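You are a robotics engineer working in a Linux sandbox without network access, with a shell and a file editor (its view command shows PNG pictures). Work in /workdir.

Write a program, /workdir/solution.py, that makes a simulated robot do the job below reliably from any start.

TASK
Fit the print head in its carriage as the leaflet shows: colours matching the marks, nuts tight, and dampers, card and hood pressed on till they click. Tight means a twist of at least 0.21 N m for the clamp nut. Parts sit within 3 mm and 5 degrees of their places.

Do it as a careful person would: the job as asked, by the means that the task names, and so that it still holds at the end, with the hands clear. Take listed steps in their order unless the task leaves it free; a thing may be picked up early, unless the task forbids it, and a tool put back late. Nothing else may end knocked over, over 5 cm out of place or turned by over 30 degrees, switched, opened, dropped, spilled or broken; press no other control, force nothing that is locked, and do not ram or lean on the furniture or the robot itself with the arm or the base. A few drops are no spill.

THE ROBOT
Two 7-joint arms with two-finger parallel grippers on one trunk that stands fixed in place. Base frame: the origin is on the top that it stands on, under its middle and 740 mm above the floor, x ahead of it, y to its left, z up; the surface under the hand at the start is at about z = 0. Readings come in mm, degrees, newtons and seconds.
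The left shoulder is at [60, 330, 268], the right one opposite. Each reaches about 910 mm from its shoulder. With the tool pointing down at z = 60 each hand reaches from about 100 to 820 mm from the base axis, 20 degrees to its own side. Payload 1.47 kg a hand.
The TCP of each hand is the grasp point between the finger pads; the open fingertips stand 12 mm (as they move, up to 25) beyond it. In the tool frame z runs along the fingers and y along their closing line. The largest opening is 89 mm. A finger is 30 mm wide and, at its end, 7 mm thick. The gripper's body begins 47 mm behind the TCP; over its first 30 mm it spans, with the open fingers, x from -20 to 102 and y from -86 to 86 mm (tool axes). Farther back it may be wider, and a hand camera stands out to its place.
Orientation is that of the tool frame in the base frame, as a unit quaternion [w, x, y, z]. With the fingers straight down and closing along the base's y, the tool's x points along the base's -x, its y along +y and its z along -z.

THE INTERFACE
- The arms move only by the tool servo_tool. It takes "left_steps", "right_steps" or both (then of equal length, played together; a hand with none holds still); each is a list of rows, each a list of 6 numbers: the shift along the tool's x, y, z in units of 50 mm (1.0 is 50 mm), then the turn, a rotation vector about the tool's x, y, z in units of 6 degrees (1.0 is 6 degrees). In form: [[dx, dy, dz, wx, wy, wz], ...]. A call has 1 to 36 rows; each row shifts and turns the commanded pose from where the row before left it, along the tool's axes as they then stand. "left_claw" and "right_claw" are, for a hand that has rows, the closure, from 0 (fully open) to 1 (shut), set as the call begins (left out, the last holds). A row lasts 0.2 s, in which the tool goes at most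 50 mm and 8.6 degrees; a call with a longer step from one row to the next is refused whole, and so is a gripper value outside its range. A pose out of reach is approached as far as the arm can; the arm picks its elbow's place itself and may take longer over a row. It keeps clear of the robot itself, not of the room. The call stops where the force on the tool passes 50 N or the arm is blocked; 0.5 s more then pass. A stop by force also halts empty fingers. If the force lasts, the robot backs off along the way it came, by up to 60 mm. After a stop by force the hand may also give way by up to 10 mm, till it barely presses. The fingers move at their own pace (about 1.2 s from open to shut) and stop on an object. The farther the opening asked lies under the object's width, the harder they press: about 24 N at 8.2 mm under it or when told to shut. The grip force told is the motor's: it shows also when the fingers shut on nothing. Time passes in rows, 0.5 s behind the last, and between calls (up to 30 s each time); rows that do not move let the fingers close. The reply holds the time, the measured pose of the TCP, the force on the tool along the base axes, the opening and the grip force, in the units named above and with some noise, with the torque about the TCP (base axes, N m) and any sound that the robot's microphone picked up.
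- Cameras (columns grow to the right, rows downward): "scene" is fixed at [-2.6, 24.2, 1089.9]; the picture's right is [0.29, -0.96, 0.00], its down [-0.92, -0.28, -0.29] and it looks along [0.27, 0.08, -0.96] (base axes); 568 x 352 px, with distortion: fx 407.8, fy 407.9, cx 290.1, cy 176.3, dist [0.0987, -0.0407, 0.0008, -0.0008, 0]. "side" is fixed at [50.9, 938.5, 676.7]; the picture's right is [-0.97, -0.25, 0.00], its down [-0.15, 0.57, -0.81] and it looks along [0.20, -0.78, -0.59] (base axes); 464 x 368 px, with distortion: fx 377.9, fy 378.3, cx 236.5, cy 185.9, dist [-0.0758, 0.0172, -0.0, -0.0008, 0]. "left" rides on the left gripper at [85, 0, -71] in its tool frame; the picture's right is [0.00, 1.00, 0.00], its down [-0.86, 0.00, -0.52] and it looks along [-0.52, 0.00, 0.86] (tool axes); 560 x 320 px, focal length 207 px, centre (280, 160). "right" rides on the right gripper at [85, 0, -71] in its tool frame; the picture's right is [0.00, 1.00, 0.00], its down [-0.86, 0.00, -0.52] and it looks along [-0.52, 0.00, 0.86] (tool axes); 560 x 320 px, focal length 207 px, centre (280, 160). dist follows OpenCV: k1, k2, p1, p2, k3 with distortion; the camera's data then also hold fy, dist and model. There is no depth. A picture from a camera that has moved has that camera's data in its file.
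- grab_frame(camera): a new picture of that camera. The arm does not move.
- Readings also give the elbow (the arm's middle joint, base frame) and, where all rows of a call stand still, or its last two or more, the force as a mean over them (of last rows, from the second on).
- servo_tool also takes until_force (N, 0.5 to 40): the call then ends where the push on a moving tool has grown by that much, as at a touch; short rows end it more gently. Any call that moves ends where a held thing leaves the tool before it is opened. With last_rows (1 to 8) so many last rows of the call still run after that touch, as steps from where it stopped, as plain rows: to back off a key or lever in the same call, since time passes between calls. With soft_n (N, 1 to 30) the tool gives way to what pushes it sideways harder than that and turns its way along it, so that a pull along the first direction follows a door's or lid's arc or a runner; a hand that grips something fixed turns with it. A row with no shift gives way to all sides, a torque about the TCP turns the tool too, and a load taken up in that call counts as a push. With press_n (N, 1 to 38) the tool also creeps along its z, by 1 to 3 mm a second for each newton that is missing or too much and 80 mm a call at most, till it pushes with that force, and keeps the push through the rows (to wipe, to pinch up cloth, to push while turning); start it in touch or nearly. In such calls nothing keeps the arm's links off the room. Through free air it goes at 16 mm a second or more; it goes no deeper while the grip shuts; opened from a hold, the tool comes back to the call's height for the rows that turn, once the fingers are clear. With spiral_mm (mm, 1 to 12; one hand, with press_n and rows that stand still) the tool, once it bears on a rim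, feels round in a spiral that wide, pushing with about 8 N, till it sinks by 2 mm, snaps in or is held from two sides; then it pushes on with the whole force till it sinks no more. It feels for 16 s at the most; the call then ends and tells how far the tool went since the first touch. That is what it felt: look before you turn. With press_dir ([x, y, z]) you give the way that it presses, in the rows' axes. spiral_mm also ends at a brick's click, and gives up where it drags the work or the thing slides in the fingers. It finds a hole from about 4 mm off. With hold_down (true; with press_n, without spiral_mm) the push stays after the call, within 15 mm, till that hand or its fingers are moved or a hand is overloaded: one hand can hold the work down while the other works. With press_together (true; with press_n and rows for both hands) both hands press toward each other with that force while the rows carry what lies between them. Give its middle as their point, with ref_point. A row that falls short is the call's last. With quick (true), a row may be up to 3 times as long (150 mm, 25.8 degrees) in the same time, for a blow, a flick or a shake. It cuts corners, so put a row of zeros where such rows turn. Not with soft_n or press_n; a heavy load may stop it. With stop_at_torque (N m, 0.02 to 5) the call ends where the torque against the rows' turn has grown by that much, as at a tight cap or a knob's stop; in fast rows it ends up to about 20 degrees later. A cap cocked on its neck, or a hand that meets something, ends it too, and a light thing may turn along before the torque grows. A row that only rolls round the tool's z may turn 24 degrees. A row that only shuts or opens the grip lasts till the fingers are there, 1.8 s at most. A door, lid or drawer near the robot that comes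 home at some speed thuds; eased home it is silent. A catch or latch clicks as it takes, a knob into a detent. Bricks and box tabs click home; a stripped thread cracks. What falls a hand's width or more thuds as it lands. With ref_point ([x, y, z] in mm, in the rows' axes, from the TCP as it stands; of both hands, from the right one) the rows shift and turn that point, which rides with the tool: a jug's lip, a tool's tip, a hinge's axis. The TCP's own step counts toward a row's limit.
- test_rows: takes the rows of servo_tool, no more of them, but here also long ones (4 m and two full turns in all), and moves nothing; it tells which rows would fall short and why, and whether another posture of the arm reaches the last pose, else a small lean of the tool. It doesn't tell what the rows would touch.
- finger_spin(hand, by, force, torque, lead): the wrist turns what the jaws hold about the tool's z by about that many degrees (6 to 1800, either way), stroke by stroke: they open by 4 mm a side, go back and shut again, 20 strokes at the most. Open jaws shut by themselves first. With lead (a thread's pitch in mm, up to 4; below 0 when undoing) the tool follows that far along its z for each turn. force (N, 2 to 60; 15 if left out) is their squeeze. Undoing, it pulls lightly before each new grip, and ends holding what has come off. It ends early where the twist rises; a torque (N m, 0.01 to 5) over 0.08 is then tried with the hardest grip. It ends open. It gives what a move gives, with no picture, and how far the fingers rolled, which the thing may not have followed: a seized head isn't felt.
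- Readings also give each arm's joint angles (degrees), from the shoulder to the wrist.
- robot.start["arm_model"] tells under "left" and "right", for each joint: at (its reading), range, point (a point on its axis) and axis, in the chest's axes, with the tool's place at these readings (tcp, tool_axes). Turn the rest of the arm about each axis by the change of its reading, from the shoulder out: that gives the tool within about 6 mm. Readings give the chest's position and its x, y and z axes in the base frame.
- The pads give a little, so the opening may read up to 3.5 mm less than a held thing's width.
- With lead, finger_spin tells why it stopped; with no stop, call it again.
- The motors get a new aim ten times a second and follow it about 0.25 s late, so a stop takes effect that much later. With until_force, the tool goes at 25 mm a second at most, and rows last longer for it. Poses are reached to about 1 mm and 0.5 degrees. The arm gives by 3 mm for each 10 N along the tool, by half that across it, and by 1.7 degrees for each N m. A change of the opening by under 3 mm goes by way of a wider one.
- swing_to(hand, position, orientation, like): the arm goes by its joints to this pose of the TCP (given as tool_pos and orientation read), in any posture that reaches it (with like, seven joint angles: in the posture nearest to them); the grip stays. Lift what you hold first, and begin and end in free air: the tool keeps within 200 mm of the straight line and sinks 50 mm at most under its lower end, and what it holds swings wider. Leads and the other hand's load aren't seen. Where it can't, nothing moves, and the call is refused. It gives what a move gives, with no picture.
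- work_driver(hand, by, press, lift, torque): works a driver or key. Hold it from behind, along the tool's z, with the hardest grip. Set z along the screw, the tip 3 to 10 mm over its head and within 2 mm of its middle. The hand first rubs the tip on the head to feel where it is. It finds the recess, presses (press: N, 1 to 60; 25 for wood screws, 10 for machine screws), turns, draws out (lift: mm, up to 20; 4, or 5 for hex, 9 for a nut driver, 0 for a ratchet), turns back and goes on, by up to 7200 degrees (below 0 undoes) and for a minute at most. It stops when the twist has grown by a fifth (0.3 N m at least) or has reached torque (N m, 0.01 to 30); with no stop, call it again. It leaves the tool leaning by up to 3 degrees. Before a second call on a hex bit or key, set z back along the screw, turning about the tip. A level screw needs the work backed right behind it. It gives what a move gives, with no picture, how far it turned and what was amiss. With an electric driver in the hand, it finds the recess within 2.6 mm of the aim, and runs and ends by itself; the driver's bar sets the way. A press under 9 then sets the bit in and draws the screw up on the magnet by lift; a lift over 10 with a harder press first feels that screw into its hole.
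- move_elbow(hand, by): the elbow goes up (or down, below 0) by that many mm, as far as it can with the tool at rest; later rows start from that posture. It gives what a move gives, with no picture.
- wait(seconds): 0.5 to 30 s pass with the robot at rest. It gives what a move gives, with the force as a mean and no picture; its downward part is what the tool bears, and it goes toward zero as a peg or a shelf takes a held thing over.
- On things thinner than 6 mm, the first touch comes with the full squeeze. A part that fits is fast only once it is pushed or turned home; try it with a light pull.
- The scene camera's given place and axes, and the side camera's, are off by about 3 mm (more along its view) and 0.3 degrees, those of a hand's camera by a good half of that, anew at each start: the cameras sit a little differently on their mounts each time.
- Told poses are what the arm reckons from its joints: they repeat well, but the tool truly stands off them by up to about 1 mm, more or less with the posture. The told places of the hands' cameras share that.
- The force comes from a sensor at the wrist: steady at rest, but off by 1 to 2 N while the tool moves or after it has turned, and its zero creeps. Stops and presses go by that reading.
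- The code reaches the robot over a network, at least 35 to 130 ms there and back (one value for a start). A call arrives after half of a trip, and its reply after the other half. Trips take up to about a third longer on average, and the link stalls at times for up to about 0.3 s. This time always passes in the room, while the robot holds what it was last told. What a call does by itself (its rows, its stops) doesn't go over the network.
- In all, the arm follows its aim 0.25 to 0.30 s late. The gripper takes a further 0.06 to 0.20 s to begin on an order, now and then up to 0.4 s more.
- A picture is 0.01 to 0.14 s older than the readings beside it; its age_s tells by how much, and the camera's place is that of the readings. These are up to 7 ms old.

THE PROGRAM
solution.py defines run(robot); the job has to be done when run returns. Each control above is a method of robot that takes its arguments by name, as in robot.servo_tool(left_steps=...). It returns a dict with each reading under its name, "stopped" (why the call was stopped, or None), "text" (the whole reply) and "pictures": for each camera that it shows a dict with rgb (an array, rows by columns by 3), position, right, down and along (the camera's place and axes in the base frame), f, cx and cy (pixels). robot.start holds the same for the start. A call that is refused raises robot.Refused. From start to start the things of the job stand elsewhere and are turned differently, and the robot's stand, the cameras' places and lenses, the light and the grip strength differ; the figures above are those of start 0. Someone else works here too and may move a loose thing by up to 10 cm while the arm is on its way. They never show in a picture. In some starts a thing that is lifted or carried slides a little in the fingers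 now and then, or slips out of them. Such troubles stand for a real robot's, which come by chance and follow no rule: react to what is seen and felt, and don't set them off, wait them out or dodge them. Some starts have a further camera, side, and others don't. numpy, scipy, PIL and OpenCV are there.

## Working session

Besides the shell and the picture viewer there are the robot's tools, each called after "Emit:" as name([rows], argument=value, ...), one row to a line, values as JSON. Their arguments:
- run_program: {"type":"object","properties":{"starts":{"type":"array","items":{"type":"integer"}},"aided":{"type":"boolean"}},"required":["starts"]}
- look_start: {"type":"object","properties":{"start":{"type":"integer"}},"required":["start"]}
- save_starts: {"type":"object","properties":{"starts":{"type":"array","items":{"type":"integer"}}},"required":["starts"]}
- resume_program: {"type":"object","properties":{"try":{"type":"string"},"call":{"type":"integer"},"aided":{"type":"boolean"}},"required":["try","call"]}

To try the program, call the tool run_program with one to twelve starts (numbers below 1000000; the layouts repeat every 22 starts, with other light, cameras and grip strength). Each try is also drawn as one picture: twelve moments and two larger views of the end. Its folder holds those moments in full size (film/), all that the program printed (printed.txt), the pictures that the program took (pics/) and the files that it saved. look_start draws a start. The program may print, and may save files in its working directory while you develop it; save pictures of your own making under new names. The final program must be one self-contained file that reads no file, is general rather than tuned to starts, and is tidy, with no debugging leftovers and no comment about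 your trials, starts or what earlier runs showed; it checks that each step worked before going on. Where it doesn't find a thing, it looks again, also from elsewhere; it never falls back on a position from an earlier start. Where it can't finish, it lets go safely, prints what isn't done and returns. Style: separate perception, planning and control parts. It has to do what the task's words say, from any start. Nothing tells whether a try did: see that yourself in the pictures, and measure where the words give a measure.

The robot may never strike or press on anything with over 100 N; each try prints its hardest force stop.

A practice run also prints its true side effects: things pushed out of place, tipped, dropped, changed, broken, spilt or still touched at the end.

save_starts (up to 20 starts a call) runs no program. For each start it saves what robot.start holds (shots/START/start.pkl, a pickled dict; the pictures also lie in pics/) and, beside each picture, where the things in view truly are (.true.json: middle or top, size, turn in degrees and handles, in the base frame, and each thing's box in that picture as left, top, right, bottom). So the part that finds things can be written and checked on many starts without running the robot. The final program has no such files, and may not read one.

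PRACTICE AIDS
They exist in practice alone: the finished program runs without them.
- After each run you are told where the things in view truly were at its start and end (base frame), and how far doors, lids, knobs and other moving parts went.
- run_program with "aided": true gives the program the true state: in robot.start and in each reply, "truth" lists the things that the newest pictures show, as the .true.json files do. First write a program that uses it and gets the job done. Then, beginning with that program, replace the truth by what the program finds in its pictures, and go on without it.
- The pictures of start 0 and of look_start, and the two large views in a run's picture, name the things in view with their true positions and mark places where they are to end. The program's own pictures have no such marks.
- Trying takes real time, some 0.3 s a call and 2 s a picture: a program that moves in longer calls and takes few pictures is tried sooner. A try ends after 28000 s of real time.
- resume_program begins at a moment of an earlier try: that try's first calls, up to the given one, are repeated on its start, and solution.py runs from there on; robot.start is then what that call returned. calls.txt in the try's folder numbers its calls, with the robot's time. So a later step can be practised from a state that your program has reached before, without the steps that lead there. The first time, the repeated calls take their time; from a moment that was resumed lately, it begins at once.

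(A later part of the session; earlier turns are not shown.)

```bash
cd /workdir && cat src/00_head.py src/30_space.py
```

```text
"""Fits a print head in its carriage: head, clamp frame, nuts, dampers, driver card, hood.

Things are found by fitting simple painted shapes to the pictures. For each part in turn, an arm, a grasp and a free
way are planned; the part is lowered onto its seat by touch, and screwed tight or pressed till it clicks. A part that
has been moved, has slipped or lies badly is looked for again and, if need be, stood up in the open first.

The file has five parts: geometry, shapes of the things and of the robot, perception, planning and control;
the job itself comes last. Lengths are in mm, angles in degrees, forces in N, poses are 4 x 4 matrices.
"""
import contextlib
import functools
import heapq
import itertools
import math
from collections import Counter, namedtuple

import cv2
import numpy as np
from scipy.ndimage import distance_transform_edt
from scipy.spatial.transform import Rotation

# ======================================================================================
# Geometry
# ======================================================================================

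X, Y, Z = np.eye(3)


def unit(v):
    return v / np.linalg.norm(v, axis=-1, keepdims=True)


def norm(v):
    return float(np.linalg.norm(v))


def shift(x=0.0, y=0.0, z=0.0):
    pose = np.eye(4)
    pose[:3, 3] = x, y, z
    return pose


def turn(rotation_vector):
    pose = np.eye(4)
    pose[:3, :3] = cv2.Rodrigues(np.radians(np.asarray(rotation_vector, float)))[0]
    return pose


def flat_pose(x, y, yaw=0.0, z=0.0):
    return shift(x, y, z) @ turn(Z * yaw)


def inverse(pose):
    result = np.eye(4)
    result[:3, :3] = pose[:3, :3].T
    result[:3, 3] = -pose[:3, :3].T @ pose[:3, 3]
    return result


def apply(pose, points):
    return np.asarray(points, float) @ pose[:3, :3].T + pose[:3, 3]


def place_of(pose):
    return pose[:3, 3]


def turn_of(pose):
    return Rotation.from_matrix(pose[:3, :3]).as_rotvec(degrees=True)


def heading_of(way):
    return math.degrees(math.atan2(way[1], way[0]))


def angle_between(a, b):
    return math.degrees(math.atan2(norm(np.cross(a, b)), float(np.dot(a, b))))


def turn_onto(a, b):
    """The shortest turn that takes direction a to direction b."""
    axis = np.cross(a, b)
    if norm(axis) < 1e-9:
        axis = np.cross(a, X if abs(a[0]) < 0.9 else Y)
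    return turn(unit(axis) * angle_between(a, b))


def about(point, rotation):
    return shift(*point) @ rotation @ shift(*-np.asarray(point, float))


def wrap(angle, period=360.0):
    return (angle + period / 2) % period - period / 2


def box_corners(low, high):
    return np.array(list(itertools.product(*zip(low, high))), float)


def nudge(values):
    """The pose for a shift and a rotation vector."""
    return shift(*values[:3]) @ turn(values[3:6])


def flat_poses(places, yaws):
    poses = np.tile(np.eye(4), (len(places), 1, 1))
    poses[:, :3, :3] = Rotation.from_rotvec(np.outer(yaws, Z), degrees=True).as_matrix()
    poses[:, :2, 3] = places[:, :2]
    return poses


# ======================================================================================
# Planning
# ======================================================================================

DOWN = turn(Y * 180)
FAR = 40.0
# Gaps to keep on the way: to the bench, to the things on it, to all that is large, to the wall, to the arm itself.
TRAVEL_GAPS = np.array([50.0, 14, 16, 10, 26])
WORK_GAPS = np.array([-np.inf, -np.inf, 13, 3, 25])


class Boxes:
    """Bodies as a heap of blocks and rods, for telling gaps."""

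    def __init__(self, bodies):
        self.centres = np.vstack([apply(pose, shape.centres) for shape, pose in bodies])
        self.axes = np.array([pose[:3, :3] for shape, pose in bodies for _ in shape.solids])
        self.halves = np.vstack([shape.halves for shape, _ in bodies])
        self.radial = np.vstack([shape.radial for shape, _ in bodies])
        self.extents = self._reach(np.s_[:], np.eye(3)[None])
        self.lowest = (self.centres - self.extents)[:, 2].min()

    def _reach(self, index, directions):
        parts, radial = np.abs(directions @ self.axes[index]) * self.halves[index, None], self.radial[index, None]
        return (parts * (1 - radial)).sum(2) + np.sqrt((parts * parts * radial).sum(2))

    def gap(self, other, most=FAR):
        """The gap between the two heaps is at least this; below zero they may overlap."""
        apart = (np.abs(self.centres[:, None] - other.centres) - self.extents[:, None] - other.extents).max(2)
        mine, theirs = np.nonzero(apart < most)
        if not len(mine):
            return most
        between = (self.centres[mine] - other.centres[theirs])[:, None]
        a, b = self.axes[mine].transpose(0, 2, 1), other.axes[theirs].transpose(0, 2, 1)
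        faces = np.concatenate([a, b], axis=1)
        spokes = between - faces * (faces * between).sum(2, keepdims=True)
        edges = np.cross(a[:, :, None], b[:, None]).reshape(-1, 9, 3)
        directions = unit(np.concatenate([faces, spokes, edges], axis=1) + 1e-9)
        gaps = np.abs((directions * between).sum(2)) - self._reach(mine, directions) - other._reach(theirs, directions)
        return min(most, np.maximum(gaps.max(1), apart[mine, theirs]).min())


def effort(posture, other):
    """About the seconds that a swing between two postures takes, beyond its start."""
    return np.abs(np.subtract(posture, other)).max(-1) / 50


class Space:
    """The room that one arm has to move in."""

    def __init__(self, linkage, things, large, wall):
        self.linkage, self.blinds = linkage, [*things, *large]
        self.things, self.large, self.wall = Boxes(things), Boxes(large), Boxes([wall])

    def gaps(self, posture, opening, load=None):
        """The gaps as in TRAVEL_GAPS. The load's pose is in the tool frame."""
        bodies = self.linkage.bodies(posture, opening)
        if load:
            bodies.append(Body(load.shape, bodies[-1].pose @ load.pose))
        arm = Boxes(bodies[2:])
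        return np.array([arm.lowest, arm.gap(self.things), arm.gap(self.large), arm.gap(self.wall),
                         Boxes(bodies[6:]).gap(Boxes(bodies[:4]))])

    def hand_gap(self, tool, opening):
        """The fingers' gap to the things; the rest of the hand has to keep farther off."""
        fingers, palm = (Boxes([body]) for body in hand_bodies(tool, opening))
        return min(fingers.gap(self.things, 12), palm.gap(self.things, 16) - 4, palm.lowest - 5,
                   fingers.gap(self.large, 16) - 4, palm.gap(self.large, 20) - 8)

    def posture_for(self, tool, opening, near=None, load=None, leeway=0):
        """A free posture for this tool pose, like `near` if that is given, and its cost."""
        postures, costs = self.linkage.postures(tool)
        unlike = np.zeros(len(costs)) if near is None else 10 * effort(postures, near)
        for index in np.argsort(costs + unlike)[:9:3]:
            gaps = self.gaps(postures[index], opening, load)
            if (gaps >= WORK_GAPS - 2 * leeway).all():
                return postures[index], costs[index] + (FAR - gaps[2:].min()) / 10
        return None, np.inf

    def in_sight(self, eye, point, radius):
        rays = unit(point + radius * 0.5 * np.array([X, -X, Y, -Y]) - eye)
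        return all(shape.cast(apply(inverse(pose), eye), rays @ pose[:3, :3])[0].min() > norm(point - eye) - 2 * radius
                   for shape, pose in self.blinds)

    def route(self, start, end, opening, load=None):
        """Postures from start to end with free swings between them, or None."""
        if self.gaps(end, opening)[2] < WORK_GAPS[2] - 5:
            return None
        return Journey(self, start, end, opening, load).route() or Journey(self, start, end, opening, load, 0).route()


class Journey:
    """The search for a way between two postures.

    Where these are cramped, the gaps to keep start as narrow, and widen by so much for each second away from them.
    """

    def __init__(self, space, start, end, opening, load=None, widening=10):
        self.space, self.linkage, self.ends = space, space.linkage, [start, end]
        self.opening, self.load, self.widening = opening, load, widening
        self.end_gaps = [space.gaps(posture, opening, load) for posture in self.ends]

    def free(self, posture):
        narrowed = [gaps + self.widening * effort(posture, end) for gaps, end in zip(self.end_gaps, self.ends)]
        needed = np.min([TRAVEL_GAPS, *narrowed], axis=0) - 3
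        return (self.space.gaps(posture, self.opening, self.load) >= needed).all()

    @staticmethod
    def _steps(start, end):
        count = max(3, int(np.abs(end - start) @ [10, 10, 8, 9, 4, 5, 2] / 22))
        return start + np.outer(np.arange(count + 1) / count, end - start)

    def passable(self, start, end):
        steps = self._steps(start, end)
        coarse_first = sorted(range(1, len(steps) - 1), key=lambda k: -(k & -k))
        return all(self.free(steps[k]) for k in coarse_first)

    def _detours(self):
        """Postures to pass through: each end raised, and the arm drawn up at the ends and between them."""
        headings, postures = [self.linkage.heading(end) for end in self.ends], []
        for end, heading in zip(self.ends, headings):
            raised = [shift(z=rise) @ self.linkage.tool(end) for rise in (35, 80, 170)]
            postures += [self.space.posture_for(tool, self.opening, end, self.load)[0] for tool in raised]
            postures += [self.linkage.drawn_up(each, fold, end[6])
                         for each in (heading, np.mean(headings)) for fold in FOLDS]
            postures.append(np.r_[self.linkage.drawn_up(heading, FOLDS[0], 0)[:4], end[4:]])
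        return [posture for posture in postures if posture is not None and self.free(posture)]

    def _explore(self):
        """Grows random ways from both ends till two meet, and gives the postures on them."""
        random, trees = np.random.default_rng(0), [[[end]] for end in self.ends]
        headings = [self.linkage.heading(end) for end in self.ends]
        for _ in range(500):
            near = trees[0][random.integers(len(trees[0]))][-1]
            heading = random.uniform(min(headings) - 40, max(headings) + 40)
            far = self.linkage.drawn_up(heading, random.choice(FOLDS), random.uniform(-170, 170))
            aim = near + (far - near) * random.choice([0, 0.5, 1]) + random.normal(0, 20, 7)
            aim = np.clip(aim, self.linkage.limits[0] + 5, self.linkage.limits[1] - 5)
            for tree in trees:
                way = min(tree, key=lambda way: norm(way[-1] - aim))
                steps = self._steps(way[-1], aim)
                reached = len(list(itertools.takewhile(self.free, steps[1:])))
                aim = steps[reached]
                tree.append(way + [aim] if reached else way)
            if reached == len(steps) - 1:
                return trees[0][-1][1:] + trees[1][-1][1:-1]
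            trees.reverse()
        return []

    def _shortest(self, stops):
        """The quickest free way through any of these postures, or None. A load is kept low."""
        nodes = self.ends + stops
        tolls = [0, 0] + [1 + place_of(self.linkage.tool(stop))[2] / (60 if self.load else 400) for stop in stops]
        queue, reached = [(0, 0, [0])], set()
        while queue:
            _, spent, way = heapq.heappop(queue)
            here = way[-1]
            if here in reached or len(way) > 1 and not self.passable(nodes[way[-2]], nodes[here]):
                continue
            if here == 1:
                return [nodes[index] for index in way[1:]]
            reached.add(here)
            for there in set(range(len(nodes))) - reached:
                cost = spent + effort(nodes[here], nodes[there]) + tolls[there]
                heapq.heappush(queue, (cost + effort(nodes[there], nodes[1]), cost, way + [there]))
        return None

    def route(self):
        if self.passable(*self.ends):
            return self.ends[1:]
        detours = self._detours()
        return self._shortest(detours) or self._shortest(detours + self._explore())
```

```bash
cd /workdir && cat src/32_plan.py
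```

```text
# The tool's pose in a part's frame.
Grasp = namedtuple("Grasp", "pose width cost")
# A tool pose at a part, the opening to use there, and the pose and posture to come from.
Visit = namedtuple("Visit", "tool opening above posture cost")
# An arm to work with, the other's posture meanwhile, and the room that this leaves.
Setup = namedtuple("Setup", "arm parking space cost leeway")
Taker = namedtuple("Taker", "setup grasps visit")
Plan = namedtuple("Plan", "cost name arm parking grasp pick put target")

LIFT = 56.0
FAIR_COST, WORST_COST = 18, 40  # Above the first, another way is sought; above the second, a plan is of no use.
LEEWAYS = (1.5, 5.0)  # How far the hand may cut into its gaps: as a rule, and where there is no other way.
ASIDES = (0, 5, -5, 10, -10, 14, -14, 32, -32, 50, -50)  # How far off a part's middle the pads may sit.

# How far a part may lean and still tip upright when it is let go.
TIPPING = {"head": 40, "frame": 40, "hood": 40, "nut": 28}

# The faces by which each kind of part may be held: the axis to close along, and the box between the faces.
HOLDS = {
    "head": [(1, (-66, -22, 0), (66, 22, 24)), (2, (-33, -22, 0), (33, 22, 33))],
    "frame": [(1, (-66, -28, 0), (66, 28, 7.5)), (1, (74, -14, 0), (99, 14, 7.5)), (1, (-99, -14, 0), (-74, 14, 7.5)),
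              (2, (-56, -28, 0), (56, 28, 12.7)), (2, (74, -14, 0), (99, 14, 7.5)), (2, (-99, -14, 0), (-74, 14, 7.5))],
    "nut": [(1, (-6, -14, 4), (6, 14, 20))],
    "hood": [(axis, (-60, -24.5, 0), (60, 24.5, 38)) for axis in (1, 2)],
    "card": [(1, (-25, -6, 26), (25, 6, 46)), (0, (-25, -6, 0), (25, 6, 46))],
    **{ink: [*((axis, (-7, -15, 0), (7, 15, 36)) for axis in (1, 0)), (2, (-7, -6, 0), (7, 6, 39))] for ink in INKS},
}


@functools.lru_cache(maxsize=None)
def grasps_of(kind):
    """Tool poses in the part's frame, from all round, with a cost for how poorly they hold."""
    grasps = []
    for (axis, low, high), side, pitch in itertools.product(HOLDS[kind], (-1, 1), range(0, 360, 15)):
        size, closing, ahead = np.subtract(high, low), side * np.eye(3)[axis], Y if axis == 2 else -Z
        frame = shift(*np.add(low, high) / 2)
        frame[:3, :3] = np.column_stack([np.cross(closing, ahead), closing, ahead]) @ turn(Y * pitch)[:3, :3]
        ticks = [[0] if k == axis else (np.arange(24) / 24 - 23 / 48) * size[k] for k in range(3)]
        across, _, along = (np.array(list(itertools.product(*ticks))) @ frame[:3, :3]).T
        half = np.abs(frame[:3, :3].T) @ size / 2
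        for depth, aside in itertools.product(np.arange(min(2 * half[2] - 1.2, 28), 5, -3), ASIDES):
            under_pad = (np.abs(across - aside) < 15) & (along < depth - half[2])
            area = under_pad.mean() * size.prod() / size[axis]
            centred = kind == "nut" and pitch == 0 or frame[0, 3] != 0
            if area > 90 and abs(aside) < (1 if centred else max(half[0], 11)):
                pose = frame @ shift(aside, 0, depth - half[2] - fingertip(size[axis]))
                grasps.append(Grasp(pose, size[axis], 600 / area + abs(aside + frame[0, 3]) / 12 + 4 * (axis == 2)))
    return grasps


def set_down_poses(kind, stage):
    """Groups of poses to set a part down in, the better first. Each stage is a move farther from the seat."""
    shape = SHAPES[kind]
    if stage == 0:
        groups = [UPRIGHT, [(side * TIPPING[kind], 0, 0) for side in (-1, 1) if kind in TIPPING]]
    elif stage == 1:
        groups = [] if kind == "frame" else [ON_SIDE + ON_OTHER_SIDE + ON_END + ON_OTHER_END]
    else:
        groups = [UPSIDE_DOWN]
    fall = 6 if kind == "nut" and stage == 1 else 0  # There the leaning fingertips reach lower than the part.
    return [[shift(z=fall) @ resting(shape, lie) for lie in lies] for lies in groups if lies]


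def lean_of(tools):
    return np.degrees(np.arccos(np.clip(-tools[..., 2, 2], -1, 1)))


def clear_of_bench(tools, widths):
    x, y, z, height = tools[:, 2].T
    return (lean_of(tools) < 63) & (height + z * fingertip(widths) - 15 * np.abs(x) - (widths / 2 + 11) * np.abs(y) > 1)


def lane(start, end, width, beyond):
    """The room over a strip of the bench from one place to somewhat beyond another."""
    way = (end - start)[:2]
    strip = Shape([block(norm(way) + beyond, width, 0, 750, "any", x=(norm(way) + beyond) / 2)])
    return Boxes([Body(strip, flat_pose(*start[:2], heading_of(way)))])


class Planner:
    """Chooses arms, grasps and postures from what is known of the scene."""

    def __init__(self, scene, arms):
        self.scene, self.arms = scene, arms
        self.failures = []

    def other(self, arm):
        return next(each for each in self.arms if each is not arm)

    def _tall_things(self):
        return [*POLE, *filter(None, [self.scene.things.get("leaflet")])]

    def space(self, arm, without=None, other_posture=None):
        other = self.other(arm)
        standing = other.linkage.bodies(other.posture if other_posture is None else other_posture, other.opening)
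        things = [POLE[0], *self.scene.bodies(without, "leaflet")]
        return Space(arm.linkage, things, [*self._tall_things(), *standing], self.scene.wall)

    def parkings(self, arm, places):
        """A few postures that keep this arm out of the other's way to these places, the best first."""
        own, other = arm.linkage, self.other(arm).linkage
        lanes = [lane(other.shoulder, place, 260, 130) for place in [*places, np.mean(places, axis=0)]]
        turned_away = other.drawn_up(heading_of(other.shoulder - own.shoulder), FOLDS[1], 0)
        space_now, space = self.space(arm), self.space(arm, other_posture=turned_away)
        postures = [own.drawn_up(each, fold, arm.posture[6]) for each in range(-160, 161, 20) for fold in FOLDS[1:3]]

        def worth(posture):
            body = Boxes(own.bodies(posture, arm.opening)[2:])
            gaps = [body.gap(each, 160) for each in lanes]
            cramped = np.maximum(TRAVEL_GAPS - space.gaps(posture, arm.opening), 0).sum()
            barred = (space_now.gaps(posture, arm.opening) < TRAVEL_GAPS).any()
            trouble = effort(posture, arm.posture) + 3 * barred + self._doubt(arm, own.tool(posture))
            return (np.mean(gaps) + min(gaps)) / 2 - 12 * trouble - 50 * cramped

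        def open_to(posture):
            start = own.drawn_up(heading_of(places[-1] - own.shoulder), posture[[1, 3]], posture[6])
            return Journey(space, start, posture, arm.opening, widening=0).passable(start, posture)

        postures.sort(key=worth, reverse=True)
        chosen = []
        for posture in postures[:16]:
            if len(chosen) < 3 and all(abs(posture[0] - each[0]) > 35 for each in chosen) and open_to(posture):
                chosen.append(posture)
        return chosen or postures[:1]

    def retreat(self, arm):
        """The parking posture that is the farthest from the other arm."""
        return self.parkings(arm, [arm.linkage.shoulder * (1, 0.7, 0) + 150 * side * X for side in (-1, 1)])[0]

    def looks(self, arm, point, distance, count, radius=25):
        """Postures from which the arm's camera sees a point from different sides."""
        space, options, chosen = self.space(arm), [], []
        leans = [(0, 0, 0), (0, 20, 0), (0, -25, 0), (25, 0, 0), (-25, 0, 0)]
        for yaw, lean, stretch in itertools.product(range(0, 360, 30), leans, (1, 1.3, 1.7)):
            in_focus = CAMERA_PLACE + CAMERA_AIM * distance * stretch
            tool = shift(*point) @ turn(Z * yaw) @ DOWN @ turn(lean) @ shift(*-in_focus)
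            postures, costs = arm.linkage.postures(tool)
            if len(costs) and costs[0] < 3:
                options.append((costs[0] + norm(lean) / 7 + 9 * stretch + self._doubt(arm, tool), postures[0], tool))
        posture = arm.posture
        while options and len(chosen) < count:
            options.sort(key=lambda option: -option[0] - effort(option[1], posture))
            _, candidate, tool = options.pop()
            eye = apply(tool, CAMERA_PLACE)
            if (space.gaps(candidate, WIDEST) >= TRAVEL_GAPS + 4).all() and space.in_sight(eye, point, radius):
                chosen.append(candidate)
                posture = candidate
                options = [o for o in options if angle_between(apply(o[2], CAMERA_PLACE) - point, eye - point) > 38]
        return chosen

    def _doubt(self, arm, tool):
        """A cost for tool poses like those that have failed."""
        return sum(13.0 for failed_arm, pose in self.failures if failed_arm is arm
                   and norm(place_of(pose) - place_of(tool)) < 25 and norm(turn_of(inverse(pose) @ tool)) < 12)

    def _visit(self, setup, tool, width, way_out, spares):
        """How the hand gets to this tool pose and opens there by one of the spares, or None."""
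        arm, space, above = setup.arm, setup.space, shift(*way_out) @ tool
        gaps = [min(space.hand_gap(tool, width + spare), spare / 2) for spare in spares]
        gap, opening = min(max(gaps), space.hand_gap(tool, width)), width + spares[int(np.argmax(gaps))]
        if (gap < -setup.leeway or space.hand_gap(shift(*way_out / 2) @ tool, opening) < -setup.leeway
                or space.hand_gap(above, opening) < 8 - setup.leeway):
            return None
        posture, cost = space.posture_for(tool, opening, leeway=setup.leeway)
        over = None if posture is None else space.posture_for(above, opening, posture)[0]
        if over is None or effort(over, posture) > 0.8:
            return None
        return Visit(tool, opening, above, over, cost + max(5 - gap, 0) ** 2 / 4 + self._doubt(arm, above))

    def _setups(self, name, busy, leeway=LEEWAYS[0]):
        """Each arm with the room that it has once the other has made way; a change of arms costs more."""
        places, setups = [middle_of(self.scene.things[each]) for each in (name, "carriage")], []
        for arm, other in itertools.permutations(self.arms):
            parkings = self.parkings(other, places)
            if arm is busy:
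                parkings = [other.posture, *(each for each in parkings if effort(each, other.posture) > 0.1)]
            for rank, parking in enumerate(parkings[:3]):
                cost = 1.5 * rank + 3 * (arm is not busy)
                setups.append(Setup(arm, parking, self.space(arm, name, parking), cost, leeway))
        return sorted(setups, key=lambda setup: setup.cost)

    def _takers(self, name, pose, setups):
        """For each setup in reach: the grasps of a part at this pose, the best first, and their visits on demand."""
        turns = symmetries_of(name)[:6] if kind_of(name) == "nut" else [np.eye(4)]
        grasps = [grasp._replace(pose=each @ grasp.pose) for each in turns for grasp in grasps_of(kind_of(name))]
        poses, widths, costs = (np.array(column) for column in zip(*grasps))
        costs = np.where(clear_of_bench(pose @ poses, widths), costs + lean_of(pose @ poses) / 15, np.inf)
        order = np.argsort(costs)[:np.isfinite(costs).sum()]
        grasps = Grasp(poses[order], widths[order], costs[order])

        def pick(setup, index):
            tool = pose @ grasps.pose[index]
            return self._visit(setup, tool, grasps.width[index], -60 * tool[:3, 2], (16, 8))

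        return [Taker(setup, grasps, functools.cache(functools.partial(pick, setup)))
                for setup in setups if norm(place_of(pose) - setup.arm.linkage.shoulder) < 950]

    def _best_plan(self, name, takers, targets, seating, bound):
        """The cheapest way to take a part to one of these poses; for seating, the tool points straight down there."""
        best = None
        for (setup, grasps, visit), target in itertools.product(takers, targets):
            tools = target @ grasps.pose
            costs = setup.cost + grasps.cost + lean_of(tools) / 15
            costs[~clear_of_bench(tools, grasps.width) | seating & (lean_of(tools) > 2)] = np.inf
            for index in np.argsort(costs):
                if costs[index] >= bound:
                    break
                pick, grasp = visit(index), Grasp(*(column[index] for column in grasps))
                if pick and costs[index] + pick.cost < bound:
                    put = self._visit(setup, tools[index], grasp.width, Z * LIFT, (12, 7))
                    cost = put and costs[index] + pick.cost + put.cost + 0.3 * effort(pick.posture, put.posture)
                    if put and seating and kind_of(name) == "nut":
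                        cost += max(abs(put.posture[6]) - 80, 0) / 15
                    if put and cost < bound:
                        best, bound = Plan(cost, name, setup.arm, setup.parking, grasp, pick, put, target), cost
        return best

    def _fitting(self, name, takers):
        """A plan that takes a part straight to its seat, or None."""
        targets = [self.scene.seat(name) @ symmetry for symmetry in symmetries_of(name)]
        return self._best_plan(name, takers, targets, True, WORST_COST)

    def pressing(self, name, busy):
        """The setup and the visit by which the shut fingertips come down on a fitted part's top, or None."""
        shape, pose = self.scene.things[name]
        top = pose @ shift(z=shape.high[2] + fingertip(0))
        for setup in self._setups(name, busy):
            visits = [self._visit(setup, top @ turn(Z * yaw) @ DOWN, 0, Z * 25, (0,)) for yaw in range(0, 360, 90)]
            if any(visits):
                now = setup.arm.posture
                return setup, min(filter(None, visits), key=lambda visit: visit.cost + effort(visit.posture, now) / 5)
        return None

    def _clearings(self, name, arm):
        """Free places, well within the bench, that this arm has an open way to; the best first."""
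        scene, body, foot = self.scene, self.scene.things[name], arm.linkage.shoulder * (1, 1, 0)
        low = Boxes([*scene.bodies(name), *POLE, self.other(arm).linkage.foot])
        tall = Boxes([*self._tall_things(), scene.wall, self.other(arm).linkage.foot])
        radius = norm(body.shape.high - body.shape.low) / 2
        disc, options, places = Shape([rod(2 * radius, 0, 120, "any")]), [], []
        for place in scene.grid(scene.footing, radius + 20, 30).reshape(-1, 3):
            reach = norm(place - foot)
            gap = 260 < reach < 640 and Boxes([Body(disc, shift(*place))]).gap(low, 60)
            if gap > 8:
                openness = gap / 20 + lane(foot, place, 0, 0).gap(tall, 200) / 50
                remoteness = norm(place - middle_of(body)) / 400 + abs(reach - 450) / 80
                options.append((remoteness - openness, place))
        for _, place in sorted(options, key=lambda option: option[0]):
            if all(norm(place - chosen) > 70 for chosen in places):
                places.append(place)
        return places[:8]

    def _settings(self, name, takers, poses):
        """Plans that set a part down in the open in one of these poses; if on its side, with its top toward the arm."""
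        clearings = {arm: self._clearings(name, arm) for arm in self.arms}
        while any(clearings.values()):
            plans = []
            for arm in filter(clearings.get, self.arms):
                place, own = clearings[arm].pop(0), [taker for taker in takers if taker.setup.arm is arm]
                inward, found = (arm.linkage.shoulder - place) * (1, 1, 0), []
                for pose, yaw in itertools.product(poses, range(0, 360, 45)):
                    target = flat_pose(*place[:2], yaw) @ pose
                    if abs(tilt_of(pose) - 90) > 1 or angle_between(target[:3, 2], inward) < 35:
                        bound = min([plan.cost + 1.5 for plan in found], default=WORST_COST)
                        found += filter(None, [self._best_plan(name, own, [target], False, bound)])
                plans += sorted(found, key=lambda plan: plan.cost)[:3]
            yield from sorted(plans, key=lambda plan: plan.cost)

    def _righting(self, name, setups, takers, stage):
        """A plan that sets a part down in a pose of this stage from which it can be taken further, or None."""
        kind = kind_of(name)
        for poses in set_down_poses(kind, stage):
            for plan in itertools.islice(self._settings(name, takers, poses), 48 // 4 ** stage):
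                onward = self._takers(name, levelled(Body(SHAPES[kind], plan.target), np.inf).pose, setups)
                if self._righting(name, setups, onward, stage - 1) if stage else self._fitting(name, onward):
                    return plan
        return None

    def next_move(self, name, busy):
        """The plan that brings a part nearest to its seat, or None.

        That is to the seat itself; else into the open, as nearly upright as can be; else a neighbour out of its way.
        """
        for leeway, each in itertools.product(LEEWAYS, [name, *self.scene.neighbours(name, 45)]):
            pose, setups = self.scene.things[each].pose, self._setups(each, busy, leeway)
            takers = self._takers(each, pose, setups)
            direct = each == name and self._fitting(each, takers)
            if direct and (direct.cost < FAIR_COST or self.scene.on_seat(name)):
                return direct
            plans = [direct, self._righting(each, setups, takers, 0)]
            for stage, tilt in (1, 30), (2, 120):
                if not any(plans) and tilt_of(pose) > tilt:
                    plans = [self._righting(each, setups, takers, stage)]
            if any(plans):
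                return min(filter(None, plans), key=lambda plan: plan.cost)
        return None
```

```bash
cd /workdir && cat src/40_control.py src/42_hand.py src/50_job.py
```

```text
# ======================================================================================
# Control
# ======================================================================================

TOUCH, BUMP = 5.0, 15.0  # The forces that end a move toward a thing, and away from it.


class Mishap(Exception):
    """Something did not go as planned; the step may be tried again."""


class Rig:
    """The link to the robot, with its newest readings. A catch clicks as it takes, and pops as it lets go."""

    def __init__(self, robot):
        self.robot, self.readings, self.cameras = robot, dict(robot.start), list(robot.start["pictures"])
        self.arms = [Arm(self, name) for name in ("left", "right")]
        self.clicks = self.pops = 0

    def call(self, control, **arguments):
        try:
            reply = getattr(self.robot, control)(**arguments)
        except self.robot.Refused as refusal:
            raise Mishap(f"{control} was refused: {refusal}") from None
        self.readings.update(reply)
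        heard = str(reply.get("heard"))
        self.clicks += "click" in heard or "snap" in heard
        self.pops += "pop" in heard
        return reply

    def picture(self, camera):
        """A new picture. A hand's camera is placed by its tool, once that has come to rest."""
        place = {}
        for arm in self.arms:
            if arm.name == camera:
                self.call("wait", seconds=0.5)
                place["position"] = apply(arm.tool, CAMERA_PLACE)
        return {**self.call("grab_frame", camera=camera)["pictures"][camera], **place}

    def bodies(self):
        return [*POLE, *(body for arm in self.arms for body in arm.linkage.bodies(arm.posture, arm.opening))]


class Arm:
    """One arm's readings and plain moves. `aim` is the tool pose that it was last sent to."""

    def __init__(self, rig, name):
        self.rig, self.name = rig, name
        self.linkage = Linkage(rig.readings["arm_model"][name], rig.readings["chest position"])
        self.aim = self.tool

    def reading(self, what):
        return np.array(self.rig.readings[f"{self.name}_{what}"], float)

    @property
    def tool(self):
        pose = shift(*self.reading("tool_pos"))
        pose[:3, :3] = Rotation.from_quat(np.roll(self.reading("orientation"), -1)).as_matrix()
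        return pose

    @property
    def posture(self):
        return self.reading("joint angles")

    @property
    def opening(self):
        return float(np.clip(self.reading("opening"), 0, WIDEST))

    def _rows_to(self, target, step):
        way, rotation = place_of(target) - place_of(self.aim), turn_of(inverse(self.aim) @ target)
        count = min(36, max(1, math.ceil(norm(way) / step), math.ceil(norm(rotation) / 3)))
        poses = [shift(*way * k / count) @ self.aim @ turn(rotation * k / count) for k in range(count + 1)]
        changes = [inverse(before) @ after for before, after in itertools.pairwise(poses)]
        return {f"{self.name}_steps": [np.r_[place_of(each) / 50, turn_of(each) / 6].tolist() for each in changes]}

    def _still_row(self):
        return {f"{self.name}_steps": [[0.0] * 6]}

    def reaches(self, target):
        return "fall short" not in self.rig.call("test_rows", **self._rows_to(target, 20))["text"]

    def glide(self, target, force=TOUCH, step=5.0):
        """Goes straight to a tool pose, by so many mm a row, or till it meets this force."""
        reply = self.rig.call("servo_tool", **self._rows_to(target, step), until_force=force)
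        way, rest = unit(place_of(target) - place_of(self.aim) + 1e-9), place_of(target) - place_of(self.tool)
        if not reply["stopped"] and norm(rest) < 5:
            self.aim = target
        elif "row's line" in reply["text"] and norm(turn_of(inverse(self.aim) @ target)) < 0.5:
            self.aim = shift(*-way * (way @ rest)) @ target
        else:
            self.aim = self.tool
        return reply

    def feel_round(self, radius):
        """Presses lightly straight down and feels round in a spiral for the way in."""
        down = -self.aim[2, :3]
        self.rig.call("servo_tool", **self._still_row(), press_n=8, spiral_mm=radius, press_dir=down.tolist())
        self.aim = self.tool

    def open_to(self, opening):
        closure = float(np.clip(1 - opening / WIDEST, 0, 1))
        self.rig.call("servo_tool", **self._still_row(), **{f"{self.name}_claw": closure})

    def swing(self, posture, halvings=3):
        """Goes by the joints to a posture, in parts where the tool would stray far from the straight line."""
        start, target = self.posture, self.linkage.tool(posture)
        stray = place_of(self.linkage.tool((start + posture) / 2)) - (place_of(self.tool) + place_of(target)) / 2
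        if not halvings or norm(stray) < 120 and stray[2] > -30:
            try:
                reply = self.rig.call(
                    "swing_to", hand=self.name, position=place_of(target).tolist(), like=posture.tolist(),
                    orientation=np.roll(Rotation.from_matrix(target[:3, :3]).as_quat(), 1).tolist())
            except Mishap:
                if not halvings:
                    raise
            else:
                self.aim = self.tool if reply["stopped"] else target
                if reply["stopped"]:
                    raise Mishap(f"a swing was stopped: {reply['stopped']}")
                return
        self.swing((start + posture) / 2, halvings - 1)
        self.swing(posture, halvings - 1)

    def spin(self, **arguments):
        reply = self.rig.call("finger_spin", hand=self.name, **arguments)
        self.aim = self.tool
        return reply


class Pilot:
    """Takes the arms about. One works at a time, while the other keeps out of its way."""

    def __init__(self, rig, planner):
        self.arms, self.planner, self.busy = rig.arms, planner, None

    def travel(self, arm, posture, name=None, load=None):
        """Goes to a posture, with the named part as a load whose pose is in the tool frame."""
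        space = self.planner.space(arm, name)
        try:
            if not any(self._follow(arm, space.route(arm.posture, posture, arm.opening, load)) for _ in range(3)):
                raise Mishap("the arm does not keep to its way")
        except Mishap:
            self.planner.failures.append((arm, arm.linkage.tool(posture)))
            raise

    @staticmethod
    def _follow(arm, way):
        """Swings from posture to posture as long as the arm puts its elbow and wrist there; tells whether it did."""
        if way is None:
            raise Mishap("there is no free way")
        for stop in way:
            arm.swing(stop)
            if np.abs(np.subtract(arm.linkage.frames(stop), arm.linkage.frames(arm.posture))).max() > 40:
                return False
        return True

    def park(self, arm, posture):
        """Where the other arm bars the way to the parking posture, that one draws back first."""
        if effort(posture, arm.posture) > 0.1:
            if self.planner.space(arm).route(arm.posture, posture, arm.opening) is None:
                other = self.planner.other(arm)
                self.travel(other, self.planner.retreat(other))
            self.travel(arm, posture)

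    def take_turn(self, arm, parking):
        """This arm is to work next, with the other parked in this posture."""
        self.park(self.planner.other(arm), parking)
        self.busy = arm

    def make_way(self, arm, places):
        self.park(arm, self.planner.parkings(arm, places)[0])

    def arms_for(self, place):
        """The arms, the one that is handier for this place first."""
        def awkwardness(arm):
            reach = norm((place - arm.linkage.shoulder)[:2])
            return max(230 - reach, (reach - 520) / 2, 0) + (0 if arm is self.busy else 25)

        return sorted(self.arms, key=awkwardness)


NUT_TORQUE, THREAD_PITCH = 0.3, 1.0
CLICK_FORCES = (12, 20, 30)
GIVE = 0.8  # The arm gives by less than so many mm for each newton.


def press_on(name, pilot):
    """Presses on a fitted part with the shut fingertips, so that its catch takes again; tells whether it was there."""
    way = pilot.planner.pressing(name, pilot.busy)
    if way is None:
        raise Mishap(f"there is no way to press the {name}")
    setup, visit = way
    arm = setup.arm
    pilot.take_turn(arm, setup.parking)
    pilot.travel(arm, visit.posture)
    if arm.opening > 1:
        arm.open_to(0)
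    arm.glide(shift(z=-8) @ visit.tool, step=3)
    on_top = abs(place_of(arm.tool - visit.tool)[2]) < 7
    if on_top:
        arm.glide(shift(z=-GIVE * CLICK_FORCES[0]) @ arm.aim, CLICK_FORCES[0], 1.5)
    arm.glide(visit.above, BUMP)
    return on_top


class Carry:
    """Carries out one plan: takes a part, and fits it or sets it down. `held` is its pose in the tool frame."""

    def __init__(self, plan, pilot, eyes):
        self.plan, self.arm, self.name = plan, plan.arm, plan.name
        self.pilot, self.eyes, self.scene = pilot, eyes, eyes.scene
        self.shape, self.origin = self.scene.things[self.name]
        self.held, self.clicks_before, self.pops_before = None, self.arm.rig.clicks, self.arm.rig.pops

    def run(self):
        """Whatever happens, the hand ends empty and clear."""
        try:
            self.take()
            if self.scene.on_seat(self.name):
                self.finish()
            elif self.scene.misfit(self.name, self.plan.target)[0] < 1:
                self.bring(self.plan.put)
                self.insert()
                self.finish()
            else:
                self.bring(self.plan.put)
                self.set_down(self.plan.target, self.plan.put)
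        finally:
            self.put_back()

    @property
    def body(self):
        return Body(self.shape, self.arm.tool @ self.held)

    @property
    def height(self):
        """How far the held part is above its seat."""
        return self.scene.misfit(self.name, self.body.pose)[1]

    def holding(self):
        return abs(self.arm.opening - self.plan.grasp.width) < 4

    def clicked(self):
        return self.arm.rig.clicks > self.clicks_before

    def move(self, tool, force=TOUCH, step=5.0):
        """Glides with the part in hand, and gives the reply."""
        reply = self.arm.glide(tool, force, step)
        if not self.holding():
            raise Mishap(f"the {self.name} has left the fingers")
        return reply

    def take(self):
        arm, pick = self.arm, self.plan.pick
        self.pilot.take_turn(arm, self.plan.parking)
        arm.open_to(pick.opening)
        self.pilot.travel(arm, pick.posture)
        body = self.eyes.follow(self.name, self.eyes.view(arm.name))
        try:
            if body is None:
                raise Mishap(f"the {self.name} is not where it was")
            self.close_on(shift(*place_of(body.pose) - place_of(self.origin)) @ pick.tool)
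        except Mishap:
            self.pilot.planner.failures.append((arm, pick.above))
            arm.open_to(pick.opening)
            arm.glide(pick.above, BUMP)
            raise
        self.scene.drops.pop(self.name, None)
        held = inverse(arm.tool) @ body.pose
        middle = apply(held, self.shape.middle)
        self.held = shift(y=-middle[1]) @ about(middle, turn_onto(held[:3, :3] @ self.plan.grasp.pose[:3, 1], Y)) @ held
        view = self.eyes.view(arm.name)
        self.held = inverse(arm.tool) @ self.eyes.just_gripped(self.name, view, self.body, arm.tool).pose

    def close_on(self, tool):
        if not self.arm.reaches(tool):
            raise Mishap(f"the {self.name} is out of reach that way")
        self.arm.glide(tool)
        if norm(place_of(self.arm.tool) - place_of(tool)) > 3:
            raise Mishap(f"the fingers met something on the way to the {self.name}")
        self.arm.open_to(0)
        if not self.holding():
            raise Mishap(f"the fingers missed the {self.name}")

    def bring(self, visit, lift=LIFT):
        if self.move(shift(z=lift) @ self.arm.aim, BUMP)["stopped"]:
            raise Mishap(f"the {self.name} does not come free")
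        self.pilot.travel(self.arm, visit.posture, self.name, Body(self.shape, self.held))

    def look(self):
        """A view from the hand; takes note if the part has slid in the fingers."""
        view = self.eyes.view(self.arm.name)
        if not self.holding():
            raise Mishap(f"the {self.name} has left the fingers")
        body = self.eyes.slid(self.name, view, self.body, self.arm.tool)
        if body:
            self.held = inverse(self.arm.tool) @ body.pose
        return view

    def let_go(self, opening):
        self.scene.things[self.name], self.held = self.body, None
        self.arm.open_to(opening)
        self.arm.glide(self.arm.aim @ shift(z=-60), BUMP)

    def set_down(self, target, visit):
        self.look()
        tool = target @ inverse(self.held)
        if not self.move(shift(z=12) @ tool)["stopped"]:
            self.move(shift(z=-8) @ tool, step=2)
        self.let_go(visit.opening)

    def put_back(self):
        """Gets rid of a held part: where it came from, or else on whatever is under it."""
        if self.held is None:
            return
        try:
            if self.holding():
                self.bring(self.plan.pick, np.clip(place_of(self.plan.put.above - self.arm.tool)[2], 1, LIFT))
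                self.set_down(self.origin, self.plan.pick)
        except Mishap:
            if self.holding():
                self.arm.glide(shift(z=-lowest_of(self.body) - 5) @ self.arm.aim)
                self.let_go(self.plan.put.opening)
        if self.held is not None:
            self.scene.drops[self.name] = middle_of(self.body)
            self.scene.lose(self.name, middle_of(self.body))
            self.arm.glide(shift(z=40) @ self.arm.aim, BUMP)

    def line_up(self, height):
        """Looks at part and carriage, goes to this height over the seat, and gives the tool's pose for the seat."""
        view = self.look()
        error = self.held @ self.plan.grasp.pose
        would_wobble = kind_of(self.name) == "nut" and max(norm(self.held[:2, 3]), tilt_of(error)) > 2.5
        if norm(turn_of(error)) > 6 or would_wobble:
            raise Mishap(f"the {self.name} is crooked in the fingers")
        carriage = self.eyes.carriage_in(view, self.name, self.body)
        seated = carriage @ inverse(self.scene.carriage) @ self.plan.target @ inverse(self.held)
        if self.move(shift(z=height) @ seated)["stopped"]:
            raise Mishap(f"something is in the way of the {self.name}")
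        return seated

    def insert(self):
        """Lowers the part onto its seat; where it lands on a rim or pin, feels for the way in."""
        _, entry, catch = SEATS[self.name]
        self.line_up(entry + 10)
        for _ in range(3):
            seated = self.line_up(entry + 4)
            self.move(shift(z=-6) @ seated, step=2)
            if catch < self.height < entry + 3:
                self.arm.feel_round(4)
                self.move(shift(z=-self.height - 6) @ self.arm.aim, step=2)
            if self.name == "hood" and self.arm.rig.pops > self.pops_before:
                raise Mishap("a catch has let go under the hood")
            if self.height < catch:
                return
            self.move(shift(z=entry + 10 - self.height) @ self.arm.aim, BUMP)
        raise Mishap(f"the {self.name} does not go in")

    def tighten(self):
        """Screws the nut down till the wrist feels the full twist; tells whether that was at the thread's end."""
        for _ in range(5):
            if "rose to the torque" in self.arm.spin(by=1800, force=20, torque=NUT_TORQUE, lead=THREAD_PITCH)["text"]:
                return self.height < 4
        return False

    def click_home(self):
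        """Presses ever harder till the part has clicked; if no click is heard, tries it with a light pull."""
        for force in CLICK_FORCES:
            if not self.clicked():
                self.move(shift(z=-self.height - GIVE * force) @ self.arm.aim, force, 1.5)
        return self.clicked() or bool(self.move(shift(z=5) @ self.arm.aim, 2.5, 0.5)["stopped"])

    def finish(self):
        """Makes the part fast in its seat, lets go, and sees that it is there."""
        kind, scene = kind_of(self.name), self.scene
        only_laid_in = kind in ("head", "frame")
        fast = only_laid_in or (self.tighten() if kind == "nut" else self.click_home())
        self.let_go(self.plan.put.opening)
        if not fast:
            raise Mishap(f"the {self.name} is not fast")
        scene.things[self.name] = Body(self.shape, self.plan.target)
        seen = self.eyes.follow(self.name, self.eyes.view(self.arm.name))
        if only_laid_in and (seen is None or scene.misfit(self.name, seen.pose)[0] > 3):
            raise Mishap(f"the {self.name} is not seen in its seat")
        scene.things[self.name] = seen if only_laid_in else scene.things[self.name]
        scene.fitted.add(self.name)


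# ======================================================================================
# The job
# ======================================================================================

ATTEMPTS = 10


class Job:
    """Finds the things and has them fitted one after the other."""

    def __init__(self, robot):
        self.rig, self.scene = Rig(robot), Scene()
        self.eyes, self.planner = Eyes(self.rig, self.scene), Planner(self.scene, self.rig.arms)
        self.pilot = Pilot(self.rig, self.planner)
        self.unsure = set()  # Fitted parts whose catch may have let go.

    def look(self, place, distance, count, arms=None, radius=25):
        """Views of a place from so many sides, by the first arm that can take them."""
        views, carriage = [], self.scene.things.get("carriage")
        places = [place, middle_of(carriage)] if carriage else [place]
        for arm in arms or self.pilot.arms_for(place):
            with contextlib.suppress(Mishap):
                self.pilot.make_way(self.planner.other(arm), places)
            self.pilot.busy = arm
            for posture in self.planner.looks(arm, place, distance, count - len(views), radius):
                with contextlib.suppress(Mishap):
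                    self.pilot.travel(arm, posture)
                    if arm.opening < WIDEST - 5:
                        arm.open_to(WIDEST)
                    views.append(self.eyes.view(arm.name))
            if len(views) == count:
                break
        return views

    def find_workplace(self):
        """Looks for the carriage as the arms stand, then from high up ahead; gives the views that show it."""
        for side in (None, 1, -1, 0):
            views = [] if side is None else self.look(330 * X + 300 * side * Y, 480, 2, radius=60)
            views += self.eyes.overview()
            if self.eyes.find_workplace(views):
                return views
        raise Mishap("the carriage is not to be seen")

    def survey(self):
        """Finds the workplace, calibrates the cameras on the carriage, and finds the parts."""
        views = self.find_workplace()
        middle = middle_of(self.scene.things["carriage"])
        for arm in self.pilot.arms_for(middle)[::-1]:
            close = self.look(middle, 250, 4, [arm], 60)
            if close:
                self.eyes.calibrate(close)
            self.pilot.make_way(arm, [middle])
            views += close + [self.eyes.view("scene")]
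        for camera in self.eyes.fixed_cameras:
            self.eyes.calibrate([view for view in views if view.camera == camera])
        self.eyes.find_surroundings(views)
        self.eyes.find_missing(views)
        self.scene.note_footing([arm.linkage.foot for arm in self.rig.arms])

    def search(self, name):
        """Looks for a thing that is not known: round its last place, then all over the bench."""
        last = self.scene.last_places.get(name, place_of(self.scene.carriage)) * (1, 1, 0)
        grid = self.scene.grid(self.scene.bench, 230, 260).reshape(-1, 3)
        for place in [last, *sorted(grid, key=lambda place: norm(place - last))]:
            views = self.look(place, 300, 3 if place is last else 2, radius=60)
            self.eyes.find_missing(views + [self.eyes.view("scene")])
            if name in self.scene.things:
                return
        self.eyes.phantoms.clear()
        raise Mishap(f"the {name} is not to be found")

    def locate(self, name):
        """Takes a close look at a thing, wherever it now is."""
        for _ in range(5):
            if name not in self.scene.things:
                self.search(name)
            place = middle_of(self.scene.things[name])
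            if self.eyes.review(name, self.look(place, 200, 4 if name in self.scene.troublesome else 2)):
                return
            self.eyes.phantoms.append((kind_of(name), place))
        raise Mishap(f"the {name} is not where it seemed")

    def advance(self, name):
        """Brings a part one move nearer to being fitted."""
        self.locate(name)
        plan = self.planner.next_move(name, self.pilot.busy)
        if plan is None:
            raise Mishap(f"there is no way to take the {name}")
        Carry(plan, self.pilot, self.eyes).run()

    def secure(self, name):
        """Presses a fitted part home once more; if it isn't felt in its seat, it has to be fitted anew."""
        if not press_on(name, self.pilot):
            self.scene.fitted.remove(name)
        self.unsure.remove(name)

    def undone(self):
        return [name for name in SEATS if name not in self.scene.fitted or name in self.unsure]

    def assemble(self):
        """Works on the first part that isn't done, till none is left."""
        attempts = Counter()
        while self.undone():
            name, pops = self.undone()[0], self.rig.pops
            step = self.secure if name in self.unsure else self.advance
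            attempts[name, step] += 1
            if attempts[name, step] > ATTEMPTS:
                raise Mishap(f"the {name} could not be fitted")
            try:
                step(name)
            except Mishap as mishap:
                print(f"Trying again: {mishap}.")
                self.scene.troublesome.add(name)
            if self.rig.pops > pops:
                self.unsure |= self.scene.open_catches()

    def withdraw(self):
        if self.pilot.busy and "carriage" in self.scene.things:
            with contextlib.suppress(Mishap):
                self.pilot.make_way(self.pilot.busy, [place_of(self.scene.carriage)])


def run(robot):
    job = Job(robot)
    try:
        job.survey()
        job.assemble()
        print("All parts are fitted.")
    except Mishap as mishap:
        print(f"Stopped: {mishap}. Not done: {', '.join(job.undone())}.")
    job.withdraw()
```

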